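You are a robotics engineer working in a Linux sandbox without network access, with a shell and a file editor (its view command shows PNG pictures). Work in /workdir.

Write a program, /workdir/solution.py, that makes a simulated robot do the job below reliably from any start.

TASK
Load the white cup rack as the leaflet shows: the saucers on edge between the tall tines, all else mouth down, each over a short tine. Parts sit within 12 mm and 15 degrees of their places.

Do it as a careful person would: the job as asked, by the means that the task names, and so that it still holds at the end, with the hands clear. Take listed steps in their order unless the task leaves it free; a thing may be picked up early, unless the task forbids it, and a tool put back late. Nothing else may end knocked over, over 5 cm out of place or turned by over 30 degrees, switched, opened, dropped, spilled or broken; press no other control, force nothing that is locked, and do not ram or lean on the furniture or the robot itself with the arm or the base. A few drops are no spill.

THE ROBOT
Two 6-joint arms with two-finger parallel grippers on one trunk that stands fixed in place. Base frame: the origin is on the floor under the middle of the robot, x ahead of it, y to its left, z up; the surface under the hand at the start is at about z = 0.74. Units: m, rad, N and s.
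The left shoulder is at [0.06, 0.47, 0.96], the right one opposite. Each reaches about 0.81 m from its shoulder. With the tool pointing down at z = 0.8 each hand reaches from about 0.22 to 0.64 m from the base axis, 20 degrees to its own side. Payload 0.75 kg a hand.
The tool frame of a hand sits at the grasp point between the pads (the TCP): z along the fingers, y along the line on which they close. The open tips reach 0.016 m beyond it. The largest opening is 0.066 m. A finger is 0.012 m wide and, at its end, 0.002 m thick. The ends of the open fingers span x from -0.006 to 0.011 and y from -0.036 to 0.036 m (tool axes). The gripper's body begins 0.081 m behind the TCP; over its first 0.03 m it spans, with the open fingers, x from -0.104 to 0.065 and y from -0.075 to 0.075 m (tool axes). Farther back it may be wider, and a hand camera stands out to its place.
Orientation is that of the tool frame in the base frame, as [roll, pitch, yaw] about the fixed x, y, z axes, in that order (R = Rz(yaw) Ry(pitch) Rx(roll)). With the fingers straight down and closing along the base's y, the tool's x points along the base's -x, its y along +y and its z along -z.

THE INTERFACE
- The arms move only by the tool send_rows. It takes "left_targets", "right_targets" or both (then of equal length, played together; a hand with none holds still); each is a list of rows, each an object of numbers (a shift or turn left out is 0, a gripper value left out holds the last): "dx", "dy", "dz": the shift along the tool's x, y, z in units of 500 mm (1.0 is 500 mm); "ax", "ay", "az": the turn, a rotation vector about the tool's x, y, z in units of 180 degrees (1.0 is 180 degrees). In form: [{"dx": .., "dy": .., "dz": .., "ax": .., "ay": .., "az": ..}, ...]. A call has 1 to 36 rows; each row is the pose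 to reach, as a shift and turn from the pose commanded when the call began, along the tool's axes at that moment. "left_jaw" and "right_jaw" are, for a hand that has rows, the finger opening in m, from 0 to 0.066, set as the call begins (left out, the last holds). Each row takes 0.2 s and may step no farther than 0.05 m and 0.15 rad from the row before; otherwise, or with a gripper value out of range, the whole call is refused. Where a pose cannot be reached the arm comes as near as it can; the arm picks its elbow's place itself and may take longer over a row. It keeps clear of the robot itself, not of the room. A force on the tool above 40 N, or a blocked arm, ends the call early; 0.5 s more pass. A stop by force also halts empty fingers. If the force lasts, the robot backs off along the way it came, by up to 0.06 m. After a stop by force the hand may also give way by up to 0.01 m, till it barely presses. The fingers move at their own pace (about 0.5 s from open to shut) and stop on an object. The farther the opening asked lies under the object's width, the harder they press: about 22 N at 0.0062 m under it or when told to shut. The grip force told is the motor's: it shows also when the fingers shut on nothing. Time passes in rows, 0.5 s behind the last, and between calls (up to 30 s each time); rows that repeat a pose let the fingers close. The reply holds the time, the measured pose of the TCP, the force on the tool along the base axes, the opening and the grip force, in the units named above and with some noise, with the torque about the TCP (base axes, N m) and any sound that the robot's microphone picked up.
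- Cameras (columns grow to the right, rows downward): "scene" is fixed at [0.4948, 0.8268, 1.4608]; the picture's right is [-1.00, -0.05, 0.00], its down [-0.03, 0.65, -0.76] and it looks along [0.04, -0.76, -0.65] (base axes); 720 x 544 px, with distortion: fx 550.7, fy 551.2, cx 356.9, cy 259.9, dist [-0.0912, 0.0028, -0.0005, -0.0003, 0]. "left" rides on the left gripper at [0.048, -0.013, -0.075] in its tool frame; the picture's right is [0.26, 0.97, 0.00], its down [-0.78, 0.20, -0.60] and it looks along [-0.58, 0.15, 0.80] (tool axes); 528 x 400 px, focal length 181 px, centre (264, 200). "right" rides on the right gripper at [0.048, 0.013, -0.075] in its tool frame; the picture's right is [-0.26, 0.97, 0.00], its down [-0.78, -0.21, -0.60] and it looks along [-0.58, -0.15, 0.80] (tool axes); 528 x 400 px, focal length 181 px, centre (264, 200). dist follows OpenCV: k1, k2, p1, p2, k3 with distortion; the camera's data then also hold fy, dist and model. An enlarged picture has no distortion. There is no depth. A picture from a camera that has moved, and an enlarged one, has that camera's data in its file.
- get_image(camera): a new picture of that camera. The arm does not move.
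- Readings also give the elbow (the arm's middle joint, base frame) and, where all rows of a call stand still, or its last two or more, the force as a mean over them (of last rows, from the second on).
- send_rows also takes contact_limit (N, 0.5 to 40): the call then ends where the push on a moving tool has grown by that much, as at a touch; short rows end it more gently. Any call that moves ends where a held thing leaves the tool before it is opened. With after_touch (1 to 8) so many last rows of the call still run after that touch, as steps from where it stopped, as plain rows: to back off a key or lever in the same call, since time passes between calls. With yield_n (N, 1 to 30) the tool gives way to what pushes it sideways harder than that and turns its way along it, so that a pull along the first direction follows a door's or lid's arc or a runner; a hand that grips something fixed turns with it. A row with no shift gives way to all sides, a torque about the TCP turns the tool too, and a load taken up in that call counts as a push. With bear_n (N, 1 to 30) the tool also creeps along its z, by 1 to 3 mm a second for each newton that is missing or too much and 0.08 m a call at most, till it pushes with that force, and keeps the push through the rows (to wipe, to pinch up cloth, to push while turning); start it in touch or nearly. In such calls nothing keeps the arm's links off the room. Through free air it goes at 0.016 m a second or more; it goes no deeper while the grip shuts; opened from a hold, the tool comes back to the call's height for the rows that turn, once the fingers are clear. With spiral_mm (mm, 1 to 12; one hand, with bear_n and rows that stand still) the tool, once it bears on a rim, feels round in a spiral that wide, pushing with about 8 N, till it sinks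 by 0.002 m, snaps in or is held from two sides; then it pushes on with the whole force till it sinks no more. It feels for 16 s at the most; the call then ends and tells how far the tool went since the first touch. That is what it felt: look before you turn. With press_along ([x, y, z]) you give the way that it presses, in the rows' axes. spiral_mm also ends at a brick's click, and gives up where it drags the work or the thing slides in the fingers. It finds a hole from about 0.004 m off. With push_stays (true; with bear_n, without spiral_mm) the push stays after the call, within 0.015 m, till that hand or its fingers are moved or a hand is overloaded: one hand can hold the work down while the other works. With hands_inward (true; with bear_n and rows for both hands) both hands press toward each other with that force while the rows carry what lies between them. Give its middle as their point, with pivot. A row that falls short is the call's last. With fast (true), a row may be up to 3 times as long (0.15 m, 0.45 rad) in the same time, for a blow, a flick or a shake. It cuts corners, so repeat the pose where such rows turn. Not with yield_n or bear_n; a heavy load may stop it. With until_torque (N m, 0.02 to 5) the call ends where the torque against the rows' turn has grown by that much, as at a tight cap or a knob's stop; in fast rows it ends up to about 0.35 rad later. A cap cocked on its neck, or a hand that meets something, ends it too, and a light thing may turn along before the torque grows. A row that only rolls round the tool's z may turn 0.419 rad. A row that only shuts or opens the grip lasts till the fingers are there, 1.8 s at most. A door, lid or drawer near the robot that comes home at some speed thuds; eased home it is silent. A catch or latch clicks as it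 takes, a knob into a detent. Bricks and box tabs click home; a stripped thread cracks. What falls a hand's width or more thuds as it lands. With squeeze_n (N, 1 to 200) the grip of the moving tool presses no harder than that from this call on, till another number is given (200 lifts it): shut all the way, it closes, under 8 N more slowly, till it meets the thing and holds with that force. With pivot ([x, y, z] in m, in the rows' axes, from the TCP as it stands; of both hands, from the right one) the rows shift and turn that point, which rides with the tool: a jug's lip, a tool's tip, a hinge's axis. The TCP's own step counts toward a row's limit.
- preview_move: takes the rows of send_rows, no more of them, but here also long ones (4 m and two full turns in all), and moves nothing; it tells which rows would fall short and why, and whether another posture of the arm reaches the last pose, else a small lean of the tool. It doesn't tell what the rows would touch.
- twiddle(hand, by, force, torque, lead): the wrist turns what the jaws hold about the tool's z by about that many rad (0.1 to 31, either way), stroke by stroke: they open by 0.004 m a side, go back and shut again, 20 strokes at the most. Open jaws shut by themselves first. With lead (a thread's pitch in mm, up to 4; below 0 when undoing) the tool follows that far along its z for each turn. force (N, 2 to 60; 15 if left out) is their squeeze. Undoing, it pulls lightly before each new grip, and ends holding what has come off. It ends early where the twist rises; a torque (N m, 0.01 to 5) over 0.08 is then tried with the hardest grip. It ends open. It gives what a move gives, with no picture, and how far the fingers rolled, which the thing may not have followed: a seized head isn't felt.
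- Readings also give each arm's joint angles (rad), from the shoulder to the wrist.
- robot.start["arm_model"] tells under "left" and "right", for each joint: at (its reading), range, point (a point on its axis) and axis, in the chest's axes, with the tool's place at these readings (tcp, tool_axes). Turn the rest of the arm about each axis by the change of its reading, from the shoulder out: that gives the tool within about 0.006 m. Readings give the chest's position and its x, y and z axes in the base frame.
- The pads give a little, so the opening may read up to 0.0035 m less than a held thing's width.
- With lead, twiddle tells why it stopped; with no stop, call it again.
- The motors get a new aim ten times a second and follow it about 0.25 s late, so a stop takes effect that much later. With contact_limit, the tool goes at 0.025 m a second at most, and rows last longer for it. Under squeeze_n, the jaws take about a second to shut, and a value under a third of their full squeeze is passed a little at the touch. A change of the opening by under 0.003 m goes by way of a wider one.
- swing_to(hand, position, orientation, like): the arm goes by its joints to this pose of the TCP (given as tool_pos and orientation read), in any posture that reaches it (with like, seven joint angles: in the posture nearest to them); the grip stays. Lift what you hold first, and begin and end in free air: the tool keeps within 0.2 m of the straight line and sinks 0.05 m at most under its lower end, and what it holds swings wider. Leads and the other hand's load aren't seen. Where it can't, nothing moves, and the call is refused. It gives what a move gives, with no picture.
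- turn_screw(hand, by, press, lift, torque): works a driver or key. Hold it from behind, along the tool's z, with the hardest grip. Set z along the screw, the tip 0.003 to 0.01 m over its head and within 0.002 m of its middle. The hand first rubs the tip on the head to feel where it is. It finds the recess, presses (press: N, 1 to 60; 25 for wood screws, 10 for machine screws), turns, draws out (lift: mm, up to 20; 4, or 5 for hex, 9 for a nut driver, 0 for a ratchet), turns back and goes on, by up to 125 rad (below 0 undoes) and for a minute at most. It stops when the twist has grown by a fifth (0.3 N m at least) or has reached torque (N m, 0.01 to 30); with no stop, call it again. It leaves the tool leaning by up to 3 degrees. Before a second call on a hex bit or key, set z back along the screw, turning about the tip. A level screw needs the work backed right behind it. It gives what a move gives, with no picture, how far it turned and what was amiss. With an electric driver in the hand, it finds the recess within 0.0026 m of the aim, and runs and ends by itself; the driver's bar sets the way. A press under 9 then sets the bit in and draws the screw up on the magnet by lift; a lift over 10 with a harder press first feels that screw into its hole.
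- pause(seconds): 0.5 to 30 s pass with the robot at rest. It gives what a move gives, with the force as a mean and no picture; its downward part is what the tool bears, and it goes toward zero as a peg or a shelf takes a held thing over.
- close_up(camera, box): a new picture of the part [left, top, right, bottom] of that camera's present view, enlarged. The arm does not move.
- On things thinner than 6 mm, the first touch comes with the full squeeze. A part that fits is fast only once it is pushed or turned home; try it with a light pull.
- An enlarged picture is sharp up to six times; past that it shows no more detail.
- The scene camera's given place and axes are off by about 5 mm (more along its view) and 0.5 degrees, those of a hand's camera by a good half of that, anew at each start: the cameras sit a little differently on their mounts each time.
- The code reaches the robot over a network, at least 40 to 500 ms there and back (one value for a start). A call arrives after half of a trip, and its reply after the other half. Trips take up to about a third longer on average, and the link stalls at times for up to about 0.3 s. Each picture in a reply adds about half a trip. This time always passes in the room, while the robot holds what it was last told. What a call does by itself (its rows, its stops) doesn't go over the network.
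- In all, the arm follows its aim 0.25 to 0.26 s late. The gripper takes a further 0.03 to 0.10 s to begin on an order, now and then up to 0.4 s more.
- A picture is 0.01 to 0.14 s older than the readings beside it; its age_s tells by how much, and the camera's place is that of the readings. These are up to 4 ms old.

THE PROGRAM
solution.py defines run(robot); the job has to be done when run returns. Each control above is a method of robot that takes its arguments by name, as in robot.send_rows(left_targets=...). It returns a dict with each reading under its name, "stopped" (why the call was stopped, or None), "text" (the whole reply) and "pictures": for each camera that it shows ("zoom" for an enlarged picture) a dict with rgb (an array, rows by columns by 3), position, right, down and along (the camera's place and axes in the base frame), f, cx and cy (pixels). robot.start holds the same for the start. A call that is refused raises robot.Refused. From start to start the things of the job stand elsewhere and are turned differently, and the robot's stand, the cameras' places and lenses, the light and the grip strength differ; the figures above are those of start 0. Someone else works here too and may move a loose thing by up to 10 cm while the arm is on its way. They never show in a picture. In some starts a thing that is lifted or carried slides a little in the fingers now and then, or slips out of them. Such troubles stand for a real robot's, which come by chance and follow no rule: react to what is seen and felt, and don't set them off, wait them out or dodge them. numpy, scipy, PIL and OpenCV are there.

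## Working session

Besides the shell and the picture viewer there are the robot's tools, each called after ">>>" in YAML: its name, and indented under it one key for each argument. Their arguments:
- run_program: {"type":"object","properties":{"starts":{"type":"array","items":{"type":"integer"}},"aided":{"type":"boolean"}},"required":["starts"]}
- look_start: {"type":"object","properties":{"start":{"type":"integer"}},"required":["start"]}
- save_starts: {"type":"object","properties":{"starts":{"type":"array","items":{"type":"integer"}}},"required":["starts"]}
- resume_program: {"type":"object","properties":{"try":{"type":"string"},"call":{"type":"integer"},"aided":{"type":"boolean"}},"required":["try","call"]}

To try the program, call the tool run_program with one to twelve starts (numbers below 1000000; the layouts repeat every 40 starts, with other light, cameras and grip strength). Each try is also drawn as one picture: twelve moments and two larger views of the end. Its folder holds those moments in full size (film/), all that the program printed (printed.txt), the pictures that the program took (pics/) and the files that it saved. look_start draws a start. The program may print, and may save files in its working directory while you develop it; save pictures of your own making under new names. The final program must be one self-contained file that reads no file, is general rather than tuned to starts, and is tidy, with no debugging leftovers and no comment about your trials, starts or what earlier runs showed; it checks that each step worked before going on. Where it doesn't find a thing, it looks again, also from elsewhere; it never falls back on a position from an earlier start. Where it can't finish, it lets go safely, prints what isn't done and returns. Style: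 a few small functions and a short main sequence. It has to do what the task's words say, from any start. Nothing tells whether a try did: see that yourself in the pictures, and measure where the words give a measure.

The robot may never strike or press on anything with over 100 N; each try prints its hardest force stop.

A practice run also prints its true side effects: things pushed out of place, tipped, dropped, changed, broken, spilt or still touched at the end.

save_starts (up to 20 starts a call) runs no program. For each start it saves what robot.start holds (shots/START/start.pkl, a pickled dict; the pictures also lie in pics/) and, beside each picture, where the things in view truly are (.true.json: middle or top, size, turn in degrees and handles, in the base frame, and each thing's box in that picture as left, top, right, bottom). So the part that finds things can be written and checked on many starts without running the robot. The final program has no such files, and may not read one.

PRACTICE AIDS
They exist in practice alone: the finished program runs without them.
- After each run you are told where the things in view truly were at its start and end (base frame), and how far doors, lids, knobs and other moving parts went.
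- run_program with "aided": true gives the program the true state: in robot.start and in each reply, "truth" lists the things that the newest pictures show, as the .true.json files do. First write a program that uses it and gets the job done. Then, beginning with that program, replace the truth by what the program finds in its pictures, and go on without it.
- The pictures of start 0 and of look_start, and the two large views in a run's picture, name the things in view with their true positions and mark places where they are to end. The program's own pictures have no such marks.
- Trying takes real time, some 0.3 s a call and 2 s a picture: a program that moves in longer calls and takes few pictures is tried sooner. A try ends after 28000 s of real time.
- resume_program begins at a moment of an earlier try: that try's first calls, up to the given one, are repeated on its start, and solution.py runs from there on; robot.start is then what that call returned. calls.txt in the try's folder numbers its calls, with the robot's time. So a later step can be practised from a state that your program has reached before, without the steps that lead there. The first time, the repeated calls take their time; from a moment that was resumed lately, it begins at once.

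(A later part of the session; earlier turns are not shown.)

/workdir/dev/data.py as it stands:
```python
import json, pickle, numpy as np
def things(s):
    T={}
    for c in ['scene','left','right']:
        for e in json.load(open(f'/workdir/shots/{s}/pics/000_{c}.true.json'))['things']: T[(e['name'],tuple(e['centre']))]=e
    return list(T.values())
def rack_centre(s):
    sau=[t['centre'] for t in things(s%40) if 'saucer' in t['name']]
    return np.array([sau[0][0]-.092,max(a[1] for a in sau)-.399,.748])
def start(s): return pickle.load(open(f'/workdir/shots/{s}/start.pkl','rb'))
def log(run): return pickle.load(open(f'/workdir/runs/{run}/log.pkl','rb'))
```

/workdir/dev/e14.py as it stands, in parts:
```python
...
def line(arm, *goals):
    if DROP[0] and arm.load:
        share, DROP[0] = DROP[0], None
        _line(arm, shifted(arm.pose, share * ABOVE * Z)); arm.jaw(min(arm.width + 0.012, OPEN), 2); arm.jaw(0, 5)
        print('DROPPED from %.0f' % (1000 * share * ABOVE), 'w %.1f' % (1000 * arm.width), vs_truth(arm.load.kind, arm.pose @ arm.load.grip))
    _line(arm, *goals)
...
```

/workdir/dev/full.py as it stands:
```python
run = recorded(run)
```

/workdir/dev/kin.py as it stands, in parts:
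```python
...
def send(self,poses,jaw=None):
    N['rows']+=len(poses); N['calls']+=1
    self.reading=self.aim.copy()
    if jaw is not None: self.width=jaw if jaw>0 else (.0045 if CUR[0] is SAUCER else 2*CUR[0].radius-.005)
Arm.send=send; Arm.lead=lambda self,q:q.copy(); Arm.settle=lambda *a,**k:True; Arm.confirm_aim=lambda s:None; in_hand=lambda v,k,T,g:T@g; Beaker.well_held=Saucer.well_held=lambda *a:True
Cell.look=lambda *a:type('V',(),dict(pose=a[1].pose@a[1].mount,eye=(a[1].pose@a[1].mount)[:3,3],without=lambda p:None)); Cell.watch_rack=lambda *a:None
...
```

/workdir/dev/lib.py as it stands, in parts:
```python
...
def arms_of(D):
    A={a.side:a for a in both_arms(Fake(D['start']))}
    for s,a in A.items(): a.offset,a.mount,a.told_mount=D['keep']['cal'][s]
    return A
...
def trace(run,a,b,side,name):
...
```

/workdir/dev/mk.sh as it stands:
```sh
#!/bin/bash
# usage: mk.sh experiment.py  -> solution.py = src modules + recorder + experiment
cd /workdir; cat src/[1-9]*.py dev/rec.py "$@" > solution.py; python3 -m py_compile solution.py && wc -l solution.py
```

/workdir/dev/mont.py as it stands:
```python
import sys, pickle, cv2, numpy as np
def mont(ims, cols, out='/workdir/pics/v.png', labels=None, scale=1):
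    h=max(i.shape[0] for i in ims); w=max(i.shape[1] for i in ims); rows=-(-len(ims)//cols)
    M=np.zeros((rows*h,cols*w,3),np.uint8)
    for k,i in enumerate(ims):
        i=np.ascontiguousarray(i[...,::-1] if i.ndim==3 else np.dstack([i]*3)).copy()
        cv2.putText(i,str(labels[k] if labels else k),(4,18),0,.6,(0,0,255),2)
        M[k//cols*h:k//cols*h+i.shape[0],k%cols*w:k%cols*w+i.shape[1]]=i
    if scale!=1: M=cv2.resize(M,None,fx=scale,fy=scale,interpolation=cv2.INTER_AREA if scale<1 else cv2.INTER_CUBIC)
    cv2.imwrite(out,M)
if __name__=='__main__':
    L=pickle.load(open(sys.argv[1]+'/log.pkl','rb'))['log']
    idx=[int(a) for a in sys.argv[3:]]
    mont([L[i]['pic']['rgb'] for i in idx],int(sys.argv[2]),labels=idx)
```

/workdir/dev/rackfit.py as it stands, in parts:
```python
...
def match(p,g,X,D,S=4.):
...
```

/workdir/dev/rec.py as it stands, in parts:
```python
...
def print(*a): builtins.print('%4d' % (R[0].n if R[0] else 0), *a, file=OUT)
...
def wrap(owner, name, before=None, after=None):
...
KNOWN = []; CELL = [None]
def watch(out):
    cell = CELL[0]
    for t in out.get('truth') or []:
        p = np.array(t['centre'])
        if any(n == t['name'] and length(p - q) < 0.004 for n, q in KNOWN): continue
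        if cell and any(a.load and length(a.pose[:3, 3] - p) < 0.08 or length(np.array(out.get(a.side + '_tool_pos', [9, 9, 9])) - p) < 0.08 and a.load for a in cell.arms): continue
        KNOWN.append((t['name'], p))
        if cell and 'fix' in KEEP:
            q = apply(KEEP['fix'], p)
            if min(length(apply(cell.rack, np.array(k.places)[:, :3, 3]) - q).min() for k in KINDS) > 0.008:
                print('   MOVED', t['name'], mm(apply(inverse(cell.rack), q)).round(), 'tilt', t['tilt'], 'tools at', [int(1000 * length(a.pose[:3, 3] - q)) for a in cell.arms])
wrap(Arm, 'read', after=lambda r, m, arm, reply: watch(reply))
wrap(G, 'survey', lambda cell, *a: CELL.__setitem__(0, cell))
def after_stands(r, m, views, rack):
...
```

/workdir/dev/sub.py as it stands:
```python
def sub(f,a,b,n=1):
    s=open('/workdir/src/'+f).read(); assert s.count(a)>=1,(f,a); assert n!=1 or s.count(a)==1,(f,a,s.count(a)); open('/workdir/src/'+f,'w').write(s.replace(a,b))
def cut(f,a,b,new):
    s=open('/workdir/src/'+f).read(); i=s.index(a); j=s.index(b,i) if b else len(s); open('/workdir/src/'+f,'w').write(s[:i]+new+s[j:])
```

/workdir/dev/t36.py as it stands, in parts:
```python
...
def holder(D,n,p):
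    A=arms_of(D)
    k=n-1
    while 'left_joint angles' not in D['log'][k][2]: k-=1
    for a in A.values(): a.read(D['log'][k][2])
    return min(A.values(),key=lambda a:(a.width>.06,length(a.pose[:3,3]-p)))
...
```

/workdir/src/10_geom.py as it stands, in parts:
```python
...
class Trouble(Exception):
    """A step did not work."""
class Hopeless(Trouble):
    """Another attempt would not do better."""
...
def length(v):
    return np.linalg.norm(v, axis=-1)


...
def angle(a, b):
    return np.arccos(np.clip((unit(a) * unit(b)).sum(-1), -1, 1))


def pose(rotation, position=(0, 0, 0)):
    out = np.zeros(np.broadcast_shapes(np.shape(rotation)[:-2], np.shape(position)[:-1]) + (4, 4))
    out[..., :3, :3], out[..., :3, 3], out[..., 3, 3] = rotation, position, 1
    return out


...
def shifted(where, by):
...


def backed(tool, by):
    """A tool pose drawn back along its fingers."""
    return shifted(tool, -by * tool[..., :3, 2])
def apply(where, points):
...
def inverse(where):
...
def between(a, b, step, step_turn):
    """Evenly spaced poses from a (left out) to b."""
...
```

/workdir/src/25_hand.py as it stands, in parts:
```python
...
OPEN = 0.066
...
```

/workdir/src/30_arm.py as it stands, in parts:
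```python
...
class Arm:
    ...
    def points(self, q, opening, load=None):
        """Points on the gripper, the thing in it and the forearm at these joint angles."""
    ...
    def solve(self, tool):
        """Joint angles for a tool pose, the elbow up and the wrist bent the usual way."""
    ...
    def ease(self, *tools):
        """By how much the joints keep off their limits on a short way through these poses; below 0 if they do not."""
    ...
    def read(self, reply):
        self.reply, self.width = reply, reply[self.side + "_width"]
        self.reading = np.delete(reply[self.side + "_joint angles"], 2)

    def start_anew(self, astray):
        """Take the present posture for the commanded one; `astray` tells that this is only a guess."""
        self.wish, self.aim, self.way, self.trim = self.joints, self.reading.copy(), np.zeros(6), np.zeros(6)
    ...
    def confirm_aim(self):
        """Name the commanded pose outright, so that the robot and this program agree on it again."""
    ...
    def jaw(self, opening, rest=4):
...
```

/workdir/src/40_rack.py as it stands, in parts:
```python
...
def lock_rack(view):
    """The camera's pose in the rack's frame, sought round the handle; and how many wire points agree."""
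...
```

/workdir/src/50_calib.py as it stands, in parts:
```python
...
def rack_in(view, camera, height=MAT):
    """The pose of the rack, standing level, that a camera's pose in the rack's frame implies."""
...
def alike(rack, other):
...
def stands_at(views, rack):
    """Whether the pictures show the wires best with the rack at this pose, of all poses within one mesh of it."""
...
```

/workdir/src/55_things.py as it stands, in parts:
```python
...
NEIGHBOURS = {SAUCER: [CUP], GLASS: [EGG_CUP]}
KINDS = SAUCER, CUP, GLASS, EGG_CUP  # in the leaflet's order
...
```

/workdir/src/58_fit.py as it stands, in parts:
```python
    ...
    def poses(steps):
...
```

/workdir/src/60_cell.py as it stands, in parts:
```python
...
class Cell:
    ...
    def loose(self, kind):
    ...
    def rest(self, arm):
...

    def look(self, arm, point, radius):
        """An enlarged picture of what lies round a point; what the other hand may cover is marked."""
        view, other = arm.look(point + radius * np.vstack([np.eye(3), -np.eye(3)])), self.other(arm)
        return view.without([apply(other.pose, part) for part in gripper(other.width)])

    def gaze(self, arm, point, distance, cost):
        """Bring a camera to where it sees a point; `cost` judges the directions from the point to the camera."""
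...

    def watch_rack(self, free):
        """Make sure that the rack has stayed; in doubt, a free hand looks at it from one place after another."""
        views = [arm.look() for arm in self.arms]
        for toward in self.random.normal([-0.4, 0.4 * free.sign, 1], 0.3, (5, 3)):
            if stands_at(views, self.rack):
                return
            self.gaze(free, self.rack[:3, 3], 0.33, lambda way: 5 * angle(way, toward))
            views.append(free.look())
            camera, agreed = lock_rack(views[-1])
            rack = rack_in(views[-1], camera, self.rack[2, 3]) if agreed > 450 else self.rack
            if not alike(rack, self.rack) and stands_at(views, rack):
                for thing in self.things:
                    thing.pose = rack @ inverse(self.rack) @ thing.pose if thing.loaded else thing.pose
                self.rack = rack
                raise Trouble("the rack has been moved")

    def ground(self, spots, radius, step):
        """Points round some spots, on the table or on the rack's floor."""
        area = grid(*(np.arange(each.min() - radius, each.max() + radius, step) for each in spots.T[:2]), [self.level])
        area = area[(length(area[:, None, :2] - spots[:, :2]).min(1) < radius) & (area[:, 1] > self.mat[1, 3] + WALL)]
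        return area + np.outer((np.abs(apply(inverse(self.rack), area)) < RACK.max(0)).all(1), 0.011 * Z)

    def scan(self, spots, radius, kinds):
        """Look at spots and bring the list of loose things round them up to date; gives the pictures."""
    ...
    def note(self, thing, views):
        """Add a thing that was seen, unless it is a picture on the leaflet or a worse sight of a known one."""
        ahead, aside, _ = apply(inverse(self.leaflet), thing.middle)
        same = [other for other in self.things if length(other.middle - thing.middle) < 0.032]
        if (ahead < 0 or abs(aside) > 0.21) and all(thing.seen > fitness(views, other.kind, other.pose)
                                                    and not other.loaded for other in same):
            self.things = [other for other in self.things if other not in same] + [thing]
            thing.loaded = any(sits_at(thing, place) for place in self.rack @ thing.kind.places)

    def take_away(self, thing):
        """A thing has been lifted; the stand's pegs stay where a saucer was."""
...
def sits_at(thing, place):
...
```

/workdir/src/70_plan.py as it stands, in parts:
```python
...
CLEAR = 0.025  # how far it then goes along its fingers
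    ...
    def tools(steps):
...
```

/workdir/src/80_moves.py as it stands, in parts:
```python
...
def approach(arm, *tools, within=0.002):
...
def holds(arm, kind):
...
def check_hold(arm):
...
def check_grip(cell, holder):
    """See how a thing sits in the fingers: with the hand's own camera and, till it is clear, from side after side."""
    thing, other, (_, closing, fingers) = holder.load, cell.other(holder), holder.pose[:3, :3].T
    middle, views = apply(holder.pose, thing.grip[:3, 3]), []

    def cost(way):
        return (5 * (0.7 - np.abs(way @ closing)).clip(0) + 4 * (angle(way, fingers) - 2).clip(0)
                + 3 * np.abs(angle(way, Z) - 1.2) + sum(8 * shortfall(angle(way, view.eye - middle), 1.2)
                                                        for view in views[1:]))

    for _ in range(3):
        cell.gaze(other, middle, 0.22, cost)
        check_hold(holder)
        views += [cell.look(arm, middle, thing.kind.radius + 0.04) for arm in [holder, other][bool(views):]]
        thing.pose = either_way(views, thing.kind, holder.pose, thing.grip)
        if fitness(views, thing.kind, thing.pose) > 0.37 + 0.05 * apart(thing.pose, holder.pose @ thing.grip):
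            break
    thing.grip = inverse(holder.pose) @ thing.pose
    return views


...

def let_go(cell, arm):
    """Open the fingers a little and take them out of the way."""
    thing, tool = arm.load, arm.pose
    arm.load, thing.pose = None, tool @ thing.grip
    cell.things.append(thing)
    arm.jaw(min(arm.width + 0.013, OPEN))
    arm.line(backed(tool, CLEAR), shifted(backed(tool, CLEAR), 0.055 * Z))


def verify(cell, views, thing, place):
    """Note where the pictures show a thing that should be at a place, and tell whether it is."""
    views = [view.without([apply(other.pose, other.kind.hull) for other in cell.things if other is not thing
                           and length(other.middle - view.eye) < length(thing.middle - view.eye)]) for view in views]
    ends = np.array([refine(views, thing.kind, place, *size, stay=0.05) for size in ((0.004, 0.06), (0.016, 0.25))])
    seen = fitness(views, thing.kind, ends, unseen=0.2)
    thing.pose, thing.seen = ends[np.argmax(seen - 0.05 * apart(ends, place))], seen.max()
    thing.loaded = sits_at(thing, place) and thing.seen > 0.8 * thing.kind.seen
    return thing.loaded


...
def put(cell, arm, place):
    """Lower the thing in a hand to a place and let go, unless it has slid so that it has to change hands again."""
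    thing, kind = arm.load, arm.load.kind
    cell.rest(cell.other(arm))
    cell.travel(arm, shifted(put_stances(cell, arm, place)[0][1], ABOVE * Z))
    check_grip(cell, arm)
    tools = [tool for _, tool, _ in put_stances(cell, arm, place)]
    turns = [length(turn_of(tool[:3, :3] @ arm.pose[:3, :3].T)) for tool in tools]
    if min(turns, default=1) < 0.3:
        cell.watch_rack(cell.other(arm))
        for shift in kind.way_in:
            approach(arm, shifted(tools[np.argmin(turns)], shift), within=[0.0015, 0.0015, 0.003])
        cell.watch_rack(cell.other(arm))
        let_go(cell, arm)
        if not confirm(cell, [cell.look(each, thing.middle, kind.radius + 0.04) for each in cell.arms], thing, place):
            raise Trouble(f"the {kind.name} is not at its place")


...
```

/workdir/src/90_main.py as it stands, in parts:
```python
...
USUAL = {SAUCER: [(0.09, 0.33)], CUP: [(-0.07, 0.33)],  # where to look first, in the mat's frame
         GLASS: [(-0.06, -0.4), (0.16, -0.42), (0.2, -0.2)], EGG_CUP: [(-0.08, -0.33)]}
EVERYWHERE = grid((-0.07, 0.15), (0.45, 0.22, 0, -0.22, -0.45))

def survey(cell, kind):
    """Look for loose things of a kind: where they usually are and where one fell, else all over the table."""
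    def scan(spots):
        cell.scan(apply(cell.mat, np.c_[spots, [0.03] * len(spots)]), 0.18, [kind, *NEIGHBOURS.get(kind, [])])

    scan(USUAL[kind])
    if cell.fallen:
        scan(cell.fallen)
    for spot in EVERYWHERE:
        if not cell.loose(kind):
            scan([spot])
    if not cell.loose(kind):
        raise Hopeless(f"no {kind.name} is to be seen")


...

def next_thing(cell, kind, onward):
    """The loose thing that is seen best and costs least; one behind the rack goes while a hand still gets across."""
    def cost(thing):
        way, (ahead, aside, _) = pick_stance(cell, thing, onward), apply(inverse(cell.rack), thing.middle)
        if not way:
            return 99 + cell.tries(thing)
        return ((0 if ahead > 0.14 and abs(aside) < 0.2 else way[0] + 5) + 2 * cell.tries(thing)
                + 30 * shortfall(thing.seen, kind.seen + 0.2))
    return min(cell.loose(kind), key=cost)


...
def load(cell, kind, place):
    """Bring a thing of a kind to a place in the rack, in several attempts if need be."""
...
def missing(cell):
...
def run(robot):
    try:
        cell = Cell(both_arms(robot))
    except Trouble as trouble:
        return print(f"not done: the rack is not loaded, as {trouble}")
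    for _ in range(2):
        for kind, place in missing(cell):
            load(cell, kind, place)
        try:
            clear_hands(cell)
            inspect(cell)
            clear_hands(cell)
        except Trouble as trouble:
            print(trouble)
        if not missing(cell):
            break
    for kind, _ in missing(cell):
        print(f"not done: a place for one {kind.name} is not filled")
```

```bash
cd /workdir && export OMP_NUM_THREADS=1 OPENBLAS_NUM_THREADS=1 && cat > /tmp/ed2.py <<'EOF'
exec(open('dev/sub.py').read())
sub('60_cell.py','''    def look(self, arm, point, radius):''','''    def make_way(self, arm, tools):
        """Send the other arm to rest if this one would come near it at one of these poses."""
        other = self.other(arm)
        if cKDTree(other.points(other.joints, OPEN)).query(arm.points(arm.solve(tools), arm.width))[0].min() < 0.03:
            self.rest(other)

    def look(self, arm, point, radius):''')
cut('80_moves.py','def let_go(cell, arm):','def verify(','''def let_go(cell, arm):
    """Open the fingers a little and take them out of the way."""
    thing, way_out = arm.load, shifted(backed(arm.pose, CLEAR), np.outer([0, 0.055], Z))
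    cell.make_way(arm, way_out)
    arm.load, thing.pose = None, arm.pose @ thing.grip
    cell.things.append(thing)
    arm.jaw(min(arm.width + 0.013, OPEN))
    arm.line(*way_out)


''')
sub('80_moves.py','''        cell.watch_rack(cell.other(arm))
        for shift in kind.way_in:
            approach(arm, shifted(tools[np.argmin(turns)], shift), within=[0.0015, 0.0015, 0.003])
''','''        way_in = shifted(tools[np.argmin(turns)], kind.way_in)
        cell.watch_rack(cell.other(arm))
        cell.make_way(arm, way_in)
        for tool in way_in:
            approach(arm, tool, within=[0.0015, 0.0015, 0.003])
''')
cut('90_main.py','def survey(cell, kind):','def next_thing(','''def look_for(cell, kind, spots):
    cell.scan(apply(cell.mat, np.c_[spots, [0.03] * len(spots)]), 0.18, [kind, *NEIGHBOURS.get(kind, [])])


def explore(cell):
    """Find all things at the outset, looking from other sides if need be, so that the hands can keep clear of them."""
    for attempt, kind in product(range(3), KINDS):
        cell.unrest = attempt
        if len(cell.loose(kind)) < len(kind.places):
            with suppress(Trouble):
                look_for(cell, kind, USUAL[kind])


def survey(cell, kind):
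    """Look for loose things of a kind: where they usually are and where one fell, else all over the table."""
    look_for(cell, kind, USUAL[kind] + cell.fallen)
    for spot in EVERYWHERE:
        if not cell.loose(kind):
            look_for(cell, kind, [spot])
    if not cell.loose(kind):
        raise Hopeless(f"no {kind.name} is to be seen")


def back_off(cell, arm):
    """Take a hand that is close to something up or back, whichever gives it more room."""
    room = cell.room(arm)
    ways = [between(arm.pose, out, 0.02, 1) for out in (shifted(arm.pose, 0.07 * Z), backed(arm.pose, 0.07))]
    ways = [way for way in ways if arm.ease(*way) > -0.1]
    if ways and room(arm.points(arm.joints, arm.width, arm.load)) < 0.025:
        arm.line(max(ways, key=lambda way: room(arm.points(arm.solve(way), arm.width, arm.load)).sum())[-1])


def recover(cell):
    """After a trouble: forget loads that are gone, and bring the hands back into free air."""
    for arm in cell.arms:
        arm.jaw(0 if arm.load else min(arm.width + 0.012, OPEN))
        if arm.load and not holds(arm, arm.load.kind):
            arm.load, cell.fallen = None, [apply(inverse(cell.mat), arm.pose[:3, 3])[:2]]
    for arm in sorted(cell.arms, key=lambda arm: arm.load is not None):
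        with suppress(Trouble):
            back_off(cell, arm)
    for arm in cell.arms:
        if not arm.load:
            cell.rest(arm)
        elif arm.astray:
            arm.confirm_aim()


''')
sub('90_main.py','''    look_for(cell, kind, USUAL[kind] + cell.fallen)
''','''    look_for(cell, kind, USUAL[kind])
    if cell.fallen:
        look_for(cell, kind, cell.fallen)
''')
sub('90_main.py','''    for _ in range(2):
        for kind, place in missing(cell):''','''    explore(cell)
    for _ in range(2):
        for kind, place in missing(cell):''')
sub('../dev/rec.py',"wrap(G, 'survey', lambda cell, *a: CELL.__setitem__(0, cell))","""wrap(G, 'explore', lambda cell, *a: CELL.__setitem__(0, cell), lambda r, m, cell: print('explored', [len(cell.loose(k)) for k in KINDS], 't %.0f' % R[0].t))
wrap(Cell, 'make_way', lambda cell, arm, tools: R[0].n, lambda r, n, *a: R[0].n > n and print('  made way'))""")
sub('../dev/rec.py',"""        p = np.array(t['centre'])
""","""        p = np.array(t['centre'])
        if t['name'] in ('leaflet', 'grey work board', 'cup rack') and not any(n == t['name'] for n, q in KNOWN): KNOWN.append((t['name'], p))
""")
EOF
python3 /tmp/ed2.py && cat src/[1-9]*.py | awk 'length>120'; grep -n "def shifted" -A2 src/10_geom.py; awk '$1>=280 && $1<=305' runs/023_start13/out.txt | cut -c1-160
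```

```text
75:def shifted(where, by):
76-    return pose(where[..., :3, :3], where[..., :3, 3] + by)
77-
 280   before closing left true-est [-0.2  0.  -1. ](tool) tilt true 88 est 88 yaw -165
 281   closed left w 4.3 r41 z1.9 slant 19 lean -12 tool tilt 21 true-est [-1.1 -0.5 -0.7](tool) tilt true 88 est 88 yaw -165
 282  put
 286   check left w 4.2 moved [ 1.7 -0.9  0.9  0.6 -3.7  0.5] r41 z1.7 slant 20 lean -12 fit 0.68 true-est [-1.4 -0.3  1.3](tool) tilt true 89 est 90 yaw -16
 286    belief [-1.   1.4  0.   0.   0.  -0. ]
 288    rack view 1 62 [ 1.3 -1.1  0.3 -1.  -0.2 -0.2] 0 0
 291    rack view 2 590 [-0.2 -1.9  0.1  0.2 -0.3  0.1] 591 [-0.1 -1.9  0.1  0.2 -0.4  0.1]
 297 the left arm did not finish a move: out of reach
 303  put
```

```bash
cd /workdir && export OMP_NUM_THREADS=1 OPENBLAS_NUM_THREADS=1 && grep "rack view" runs/024_start*/out.txt | cut -c10-100; awk '$1>=186 && $1<=226' runs/024_start52/out.txt | cut -c1-180;  awk '$1>=58 && $1<=175' runs/024_start57/out.txt | cut -c1-180; (python3 dev/kin.py 6 2>&1 | tail -18)
```

```text
start46/out.txt: 216    rack view 2 False [0. 0. 0. 0. 0. 0.]
start46/out.txt: 218    rack view 3 True [0. 0. 0. 0. 0. 0.]
start48/out.txt: 218    rack view 2 False [0. 0. 0. 0. 0. 0.]
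start48/out.txt: 221    rack view 3 True [0. 0. 0. 0. 0. 0.]
start48/out.txt: 432    rack view 2 False [0. 0. 0. 0. 0. 0.]
start48/out.txt: 434    rack view 3 True [0. 0. 0. 0. 0. 0.]
start52/out.txt: 125    rack view 2 False [0. 0. 0. 0. 0. 0.]
start52/out.txt: 127    rack view 3 True [0. 0. 0. 0. 0. 0.]
start52/out.txt: 204    rack view 2 False [0. 0. 0. 0. 0. 0.]
start52/out.txt: 206    rack view 3 False [-1.7 36.3  0.   0.   0.   0. ]
start52/out.txt: 206    rack view 3 True [0. 0. 0. 0. 0. 0.]
start52/out.txt: 632    rack view 2 False [0. 0. 0. 0. 0. 0.]
start52/out.txt: 634    rack view 3 False [0. 0. 0. 0. 0. 0.]
start52/out.txt: 636    rack view 4 True [0. 0. 0. 0. 0. 0.]
start52/out.txt: 796    rack view 2 False [0. 0. 0. 0. 0. 0.]
start52/out.txt: 799    rack view 3 False [0. 0. 0. 0. 0. 0.]
start52/out.txt: 801    rack view 4 True [0. 0. 0. 0. 0. 0.]
start56/out.txt: 176    rack view 2 False [0. 0. 0. 0. 0. 0.]
start56/out.txt: 179    rack view 3 True [0. 0. 0. 0. 0. 0.]
start57/out.txt: 114    rack view 2 False [0. 0. 0. 0. 0. 0.]
start57/out.txt: 116    rack view 3 True [0. 0. 0. 0. 0. 0.]
start57/out.txt: 243    rack view 2 False [0. 0. 0. 0. 0. 0.]
start57/out.txt: 245    rack view 3 True [0. 0. 0. 0. 0. 0.]
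start57/out.txt: 613    rack view 2 False [0. 0. 0. 0. 0. 0.]
start57/out.txt: 616    rack view 3 True [0. 0. 0. 0. 0. 0.]
start58/out.txt: 370    rack view 2 False [0. 0. 0. 0. 0. 0.]
start58/out.txt: 372    rack view 3 True [0. 0. 0. 0. 0. 0.]
 186   verified aucer [-2.3  2.6 -1.1 -3.6 -4.1  0.2] fit 0.55 true-est [ 2.  -1.1  1.1] tilt true 88 est 86 yaw -8
 186 ==== load saucer [ 74.3 147.5  69. ] t 378
 191 scan aucer [ 90. 263.  58.] 0.52 t88;
 194   refined [ 0.3 -0.  -0.  -0.  -0.   0.2] fit 0.47 true-est [-0.8 -2.   1.8] tilt true 88 est 88 yaw -145
 196   before closing left true-est [ 0.3 -1.6 -2.3](tool) tilt true 88 est 88 yaw -145
 197   closed left w 4.7 r41 z1.9 slant 16 lean -12 tool tilt 17 true-est [-0.7 -2.7 -2. ](tool) tilt true 88 est 88 yaw -146
 198  put
 202   check left w 4.6 moved [ 3.5 -3.7 -2.3  0.7 -1.4  1.8] r40 z-2.0 slant 21 lean -13 fit 0.61 true-est [-2.4 -1.4  0.8](tool) tilt true 89 est 90 yaw -5
 204    rack view 2 False [0. 0. 0. 0. 0. 0.]
 206    rack view 3 False [-1.7 36.3  0.   0.   0.   0. ]
 206    rack view 3 True [0. 0. 0. 0. 0. 0.]
 213     approach missed [-1.3  0.7 -8.3] [-0.1  0.7 -4.5  0.4  0.2 -0.1] force [18.7, -18.3, 0.4] q2 0.79
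 224   letting go true-est [3.4 0.7 1.1] tilt true 90 est 90 yaw 1
  58 rack [534.  -51.1 749.2] leaflet [226.1  15.7  -8. ] t 136
  58 ==== load saucer [74.3 12.5 69. ] t 136
  62 scan aucer [ 90. 260.  60.] 0.49 t89; aucer [ 90. 353.  61.] 0.49 t87; aucer [ 91. 399.  56.] 0.41 t88; aucer [ 90. 306.  62.] 0.49 t89;
  66 scan aucer [ 90. 260.  60.] 0.49 t89; aucer [ 90. 353.  60.] 0.59 t89; aucer [ 90. 399.  59.] 0.53 t90; aucer [ 90. 306.  60.] 0.59 t89;
  69   refined [ 0.2 -0.   0.1  0.  -0.   0.1] fit 0.55 true-est [-0.1  0.4 -0.2] tilt true 89 est 89 yaw -90
  70   before closing left true-est [0.2 0.3 0.3](tool) tilt true 89 est 89 yaw -90
  71   closed left w 4.0 r39 z1.4 slant 1 lean -12 tool tilt 15 true-est [ 0.2 -0.6  0.3](tool) tilt true 88 est 89 yaw -90
  72  handover
  76   check left w 4.0 moved [-1.4 -1.9  1.1  1.5 31.   7.9] r41 z1.0 slant 1 lean -14 fit 0.66 true-est [ 1.2  0.7 -0.3](tool) tilt true 100 est 100 yaw -42
  81     approach missed [ 3.5 -5.1  5.6] [-2.1 -0.6 -4.8 -0.6  0.6  0.6] force [-17.3, -16.7, -7.4] q2 1.16
  83   before closing right true-est [ 1.4 -2.2  6.3](tool) tilt true 100 est 100 yaw -42
  84   closed right w 4.6 r39 z1.5 slant 28 lean -11 tool tilt 23 true-est [ 0.3 -2.6  6.9](tool) tilt true 99 est 100 yaw -43
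  87  put
  96   check right w 4.0 moved [ 1.9 -5.2  6.7  4.2 -0.6 -2.4] r45 z-0.3 slant 26 lean -15 fit 0.38 true-est [ 1.  -0.2  2.4](tool) tilt true 85 est 85 yaw -2
 114    rack view 2 False [0. 0. 0. 0. 0. 0.]
 116    rack view 3 True [0. 0. 0. 0. 0. 0.]
 116   letting go true-est [ 0.9 -1.6 -1.8] tilt true 88 est 91 yaw 0
 120   verified aucer [-1.3  1.6  1.5 -1.5 -4.4 -0.5] fit 0.30 true-est [ 1.  -0.1 -1.5] tilt true 88 est 89 yaw 0
 120 ==== load saucer [74.3 57.5 69. ] t 281
 125 scan aucer [ 90. 260.  60.] 0.49 t89; aucer [ 90. 306.  60.] 0.59 t89; aucer [ 89. 398.  60.] 0.54 t89;
 128   refined [ 0.5 -0.1 -0.2  0.   0.  -0.1] fit 0.52 true-est [0.4 0.7 0.1] tilt true 89 est 89 yaw -90
 130   before closing left true-est [-0.4  0.7  0.1](tool) tilt true 89 est 89 yaw -90
 131   closed left w 4.3 r41 z1.9 slant 0 lean -12 tool tilt 13 true-est [-0.4 -0.9 -0.1](tool) tilt true 89 est 89 yaw -92
 132  handover
 136   check left w 4.3 moved [-0.4 -0.9  1.   1.8 18.6  4.5] r42 z2.3 slant 0 lean -14 fit 0.65 true-est [ 1.1 -0.7 -0.7](tool) tilt true 80 est 80 yaw -82
 139   before closing right true-est [2.  0.6 3.3](tool) tilt true 80 est 80 yaw -82
 140   closed right w 4.7 r40 z1.7 slant 18 lean -12 tool tilt 61 true-est [2.  2.7 3.3](tool) tilt true 80 est 81 yaw -82
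 143  put
 151   check right w 4.6 moved [ 3.7  4.4  2.9 -2.4  2.5 -0.8] r42 z-1.7 slant 10 lean -14 fit 0.33 true-est [-1.  -0.2  0.9](tool) tilt true 88 est 88 yaw 2
 163     approach missed [-2.7  3.6 -7.5] [ 0.7  0.4  4.7 -0.1  0.  -0.1] force [16.0, 21.6, -2.0] q2 0.76
 171   letting go true-est [-0.5 -0.3 -1.7] tilt true 89 est 90 yaw 1
 175   verified aucer [-0.1  1.1 -0.3 -0.5 -3.4 -0.7] fit 0.29 true-est [-0.2  0.4  0.3] tilt true 89 est 90 yaw 1
 175 ==== load saucer [ 74.3 102.5  69. ] t 389
6 aucer ok 4s l0@12 e1.09 (c2.6 w22) r15@42 e1.44 put(c0.4 f17 t32 e1.03)
6 aucer ok 5s l0@19 e1.38 (c3.4 w22) r30@41 e1.69 put(c0.8 f14 t46 e1.05)
6 aucer ok 2s l30@18 e1.15 (c1.5 w22) put(c0.8 f14 t46 e0.84)
6 aucer ok 2s l15@19 e1.01 (c0.7 w22) put(c0.4 f14 t32 e0.77)
6 o cup ok 12s l0/2@0 e1.86 (c2.1 w66) r165/2@75 e1.80 put(c0.1 f13 t14 e0.92)
6 o cup ok 7s l0/2@0 e1.66 (c3.3 w66) r149/-9@79 e1.70 put(c1.0 f10 t30 e0.83)
6 o cup ok 10s l0/2@0 e2.16 (c2.1 w66) r165/1@96 e1.76 put(c0.3 f13 t15 e1.07)
6 o cup ok 8s l0/2@0 e1.96 (c4.9 w66) r150/-9@87 e1.59 put(c2.6 f7 t30 e0.82)
6 glass ok 7s r119/0@35 e1.61 (c2.7 w66) put(c2.2 f12 t60 e1.69)
6 glass ok 9s r0/12@0 e2.23 (c6.1 w66) l89/0@46 e1.17 r165/-13@46 e1.15 put(c0.1 f12 t15 e1.09)
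6 glass ok 12s r0/12@0 e1.19 (c5.2 w66) l89/-12@46 e1.35 r180/-12@61 e1.85 put(c0.3 f12 t0 e0.69)
6 glass ok 11s r29/12@29 e0.82 (c7.2 w66) l90/-13@52 e1.20 r180/-12@61 e1.85 put(c0.0 f12 t0 e1.07)
6 g cup ok 17s r0/10@0 e2.18 (c5.4 w66) l89/0@44 e1.11 r180/-8@69 e1.91 put(c0.0 f12 t0 e1.14)
6 g cup ok 13s r0/9@0 e2.29 (c6.3 w66) l90/-7@24 e0.96 r180/-7@69 e1.88 put(c0.9 f9 t0 e1.44)
6 g cup ok 15s r0/9@0 e1.76 (c5.4 w66) l90/-7@24 e0.96 r180/-8@69 e1.88 put(c0.1 f17 t0 e1.43)
6 g cup ok 13s r0/9@0 e1.96 (c6.7 w66) l90/9@44 e1.08 r165/-7@46 e1.20 put(c0.4 f10 t15 e1.41)
6 cpu 147 {'rows': 5719, 'calls': 446}
```

```bash
cd /workdir && export OMP_NUM_THREADS=1 OPENBLAS_NUM_THREADS=1 && cat > /tmp/a.py <<'EOF'
exec(open('/workdir/dev/lib.py').read())
trace('024_start57',73,86,'left','saucer')
# drift of the holder between check and closing, all runs
import re
out=[]
for r in sorted(glob.glob('/workdir/runs/024_*')+glob.glob('/workdir/runs/021_*')):
    run=r.split('/')[-1]; D=data.log(run); A=arms_of(D); last=None
    for l in open(r+'/out.txt'):
        m=re.match(r'\s*(\d+)\s+(check|before closing|refined) ?(\w+)?',l)
        if not m: continue
        n=int(m.group(1))
        if m.group(2)=='check': last=(n,m.group(3))
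        elif m.group(2)=='refined': last=None
        elif last:
            a=A[last[1]]; P=[]
            for k in (last[0],n):
                a.read(next(D['log'][i][2] for i in range(k-1,0,-1) if 'left_width' in D['log'][i][2])); P.append(a.pose)
            e=[float(x) for x in re.search(r'true-est \[(.*?)\]',l).group(1).split()]
            out.append((1000*length(P[1][:3,3]-P[0][:3,3]),length(np.array(e)),run,n)); last=None
o=np.array([x[:2] for x in out]); print(len(o),np.percentile(o,[50,90,99,100],axis=0).round(1).T)
for x in sorted(out)[-8:]: print('%.1f %.1f'%x[:2],*x[2:])
EOF
python3 /tmp/a.py | cut -c1-200
```

```text
73 send 189.5 tcp [-20.   -1.2 141.3] w4.0 [-12.5, 18.8, 1.1] thing [  2. -19. 103.] in tool [ 3.4 -7.4 46.9] tilt 100 yaw -42 
74 send 194.2 tcp [-19.8  -1.6 142. ] w4.0 [-9.8, 13.7, 0.4] thing [  2. -20. 103.] in tool [ 3.5 -8.1 47.5] tilt 100 yaw -42 {'right_jaw': 0.066}
75 clos 0.0 tcp [-19.8  -1.6 142. ] w4.0  thing [  2. -20. 103.] in tool [ 3.5 -8.1 47.5] tilt 100 yaw -42 
76 clos 0.0 tcp [-19.8  -1.6 142. ] w4.0  thing [  2. -20. 103.] in tool [ 3.5 -8.1 47.5] tilt 100 yaw -42 
77 send 202.7 tcp [-19.9  -1.4 139.5] w4.0 [-6.2, 8.3, 0.6] thing [  2. -20. 101.] in tool [ 2.8 -8.  47.3] tilt 100 yaw -42 {'right_jaw': 0.022}
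78 send 203.9 tcp [-19.2  -0.4 137.4] w4.0 [3.4, -4.2, 2.4] thing [  3. -18.  98.] in tool [ 3.8 -7.4 47.7] tilt 100 yaw -42 
79 send 204.9 tcp [-20.8  -0.8 134.7] w4.0 [-0.3, -0.4, 1.2] thing [  1. -18.  96.] in tool [ 3.5 -7.2 46.9] tilt 100 yaw -42 
80 send 205.9 tcp [-20.7  -0.9 134.8] w4.0 [-2.6, 2.9, 1.8] thing [  1. -19.  96.] in tool [ 3.1 -7.7 47.3] tilt 100 yaw -42 
81 send 206.9 tcp [-20.3  -1.9 136. ] w4.0 [-2.2, 3.3, 2.2] thing [  1. -20.  97.] in tool [ 3.7 -8.1 47.2] tilt 100 yaw -42 
82 send 208.3 tcp [-20.3  -1.9 136. ] w4.0 [-1.4, 1.9, 0.1] thing [  1. -19.  97.] in tool [ 4.4 -7.5 46.8] tilt 100 yaw -42 
83 send 209.3 tcp [-20.3  -1.9 136. ] w4.0 [-1.2, 2.5, 0.4] thing [  1. -19.  97.] in tool [ 4.4 -7.5 46.8] tilt 100 yaw -42 
84 send 211.3 tcp [-20.6  -1.6 135.2] w4.0 [-0.9, 1.5, 0.1] thing [  1. -20.  96.] in tool [ 3.3 -8.1 47.6] tilt 99 yaw -43 {'right_jaw': 0.0}
85 send 212.9 tcp [-20.6  -1.6 135.2] w22.2 [2.1, -1.9, 1.9] thing [ -1. -21.  93.] in tool [  4.8 -11.3  48.9] tilt 97 yaw -47 {'left_jaw': 0.022}
86 send 214.7 tcp [-52.   16.1 178.9] w22.2 [14.5, -20.0, -2.4] thing [ -1. -22.  93.] in tool [  7.8 -13.9 105.7] tilt 97 yaw -47 
341 [[ 1.6  3.6  5.4  6.3]
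 [ 2.1  3.9  7.  37.8]]
4.9 2.9 024_start59 277
5.0 5.0 024_start59 484
5.1 3.9 024_start57 139
5.2 3.1 021_start21 219
5.5 5.5 024_start60 502
6.0 6.8 024_start57 83
6.1 7.1 021_start35 490
6.3 7.1 021_start31 127
```

```bash
cd /workdir && export OMP_NUM_THREADS=1 OPENBLAS_NUM_THREADS=1 && cat > /tmp/ed3.py <<'EOF'
exec(open('dev/sub.py').read())
sub('30_arm.py','''        self.reading = np.delete(reply[self.side + "_joint angles"], 2)
''','''        self.reading = np.delete(reply[self.side + "_joint angles"], 2)
        if self.load:
            self.load.pose = self.pose @ self.load.grip
''')
sub('80_moves.py','''    cell.make_way(arm, way_out)
    arm.load, thing.pose = None, arm.pose @ thing.grip
    cell.things.append(thing)
''','''    cell.make_way(arm, way_out)
    cell.things.append(thing)
    arm.load = None
''')
sub('80_moves.py','''        cell.gaze(other, middle, 0.22, cost)
        check_hold(holder)
''','''        before = holder.pose
        cell.gaze(other, middle, 0.22, cost)
        check_hold(holder)
        for view in views:
            view.pose = holder.pose @ inverse(before) @ view.pose  # the holder may have sagged since
''')
cut('60_cell.py','    def watch_rack(self, free):','    def ground(self','''    def watch_rack(self, free):
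        """Make sure that the rack has stayed; in doubt, a free hand looks at it from one place after another."""
        views = [arm.look() for arm in self.arms]
        for toward in self.random.normal([-0.4, 0.4 * free.sign, 1], 0.3, (6, 3)):
            if stands_at(views, self.rack):
                return
            camera, agreed = lock_rack(views[-1]) if len(views) > 3 else (None, 0)
            rack = rack_in(views[-1], camera, self.rack[2, 3]) if agreed > 450 else self.rack
            if not alike(rack, self.rack) and stands_at(views, rack):
                for thing in self.things:
                    thing.pose = rack @ inverse(self.rack) @ thing.pose if thing.loaded else thing.pose
                self.rack = rack
                raise Trouble("the rack has been moved")
            self.gaze(free, self.rack[:3, 3], 0.33, lambda way: 5 * angle(way, toward))
            views.append(free.look())

''')
sub('60_cell.py','''            self.things = [other for other in self.things if other not in same] + [thing]
            thing.loaded = any(sits_at(thing, place) for place in self.rack @ thing.kind.places)
''','''            self.things = [other for other in self.things if other not in same] + [thing]
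        for each in same + [thing]:
            each.loaded = any(sits_at(each, place) for place in self.rack @ each.kind.places)
''')
sub('../dev/kin.py',"    self.reading=self.aim.copy()\n","    self.reading=self.aim.copy()\n    if self.load: self.load.pose=self.pose@self.load.grip\n")
sub('../dev/kin.py',"in_hand=lambda v,k,T,g:T@g;","in_hand=either_way=lambda v,k,T,g:T@g;")
EOF
python3 /tmp/ed3.py && cat src/[1-9]*.py | awk 'length>120'; (python3 dev/kin.py 22 2>&1 | tail -18)
```

```text
22 aucer ok 4s l0@19 e1.19 (c3.4 w22) r30@41 e1.12 put(c0.8 f18 t46 e1.07)
22 aucer ok 4s l0@19 e1.07 (c3.7 w22) r15@52 e1.22 put(c1.4 f10 t46 e0.86)
22 aucer ok 2s l30@32 e1.05 (c2.8 w22) put(c2.0 f10 t61 e0.90)
22 aucer ok 2s l30@32 e1.23 (c1.6 w22) put(c0.8 f14 t46 e0.88)
22 o cup ok 13s l0/2@0 e1.36 (c2.3 w66) r149/2@79 e1.44 put(c0.3 f13 t30 e1.17)
22 o cup ok 14s l0/1@0 e1.56 (c4.9 w66) r90/-10@46 e1.08 l180/-9@52 e1.07 put(c0.8 f10 t0 e0.65)
22 o cup ok 7s l0/2@0 e1.84 (c2.2 w66) r165/1@96 e1.55 put(c0.3 f13 t15 e0.85)
22 o cup ok 9s l0/2@0 e1.97 (c6.1 w66) r149/-9@80 e1.59 put(c5.9 f4 t30 e0.78)
22 glass ok 14s r0/13@0 e1.25 (c6.5 w66) l90/13@52 e1.28 r149/-12@69 e1.62 put(c0.3 f20 t30 e0.93)
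22 glass ok 10s r0/12@0 e1.29 (c6.6 w66) l90/12@44 e0.71 r150/-12@69 e1.57 put(c0.4 f13 t29 e0.97)
22 glass ok 9s r14/12@14 e0.82 (c7.4 w66) l90/0@44 e0.82 r165/-12@79 e1.41 put(c0.1 f21 t15 e0.88)
22 glass ok 12s r30/12@30 e1.08 (c7.1 w66) l90/-13@39 e1.08 r180/-12@69 e1.90 put(c0.2 f15 t0 e0.68)
22 g cup ok 15s r0/10@0 e1.65 (c5.4 w66) l135/-8@66 e1.44 put(c3.8 f9 t44 e0.88)
22 g cup ok 14s r0/10@0 e1.77 (c6.3 w66) l90/1@44 e0.77 r180/-8@69 e1.54 put(c0.9 f9 t0 e1.19)
22 g cup ok 12s r0/10@0 e2.00 (c5.4 w66) l89/-7@46 e1.15 r180/-7@69 e1.90 put(c0.0 f17 t0 e1.22)
22 g cup ok 10s r0/10@0 e2.10 (c6.7 w66) l89/0@46 e1.11 r165/-7@24 e1.43 put(c0.5 f10 t15 e1.16)
22 cpu 152 {'rows': 5955, 'calls': 464}
```

```bash
cd /workdir && cp -r src bak/src_025 && dev/mk.sh dev/full.py
```

```text
1712 solution.py
```

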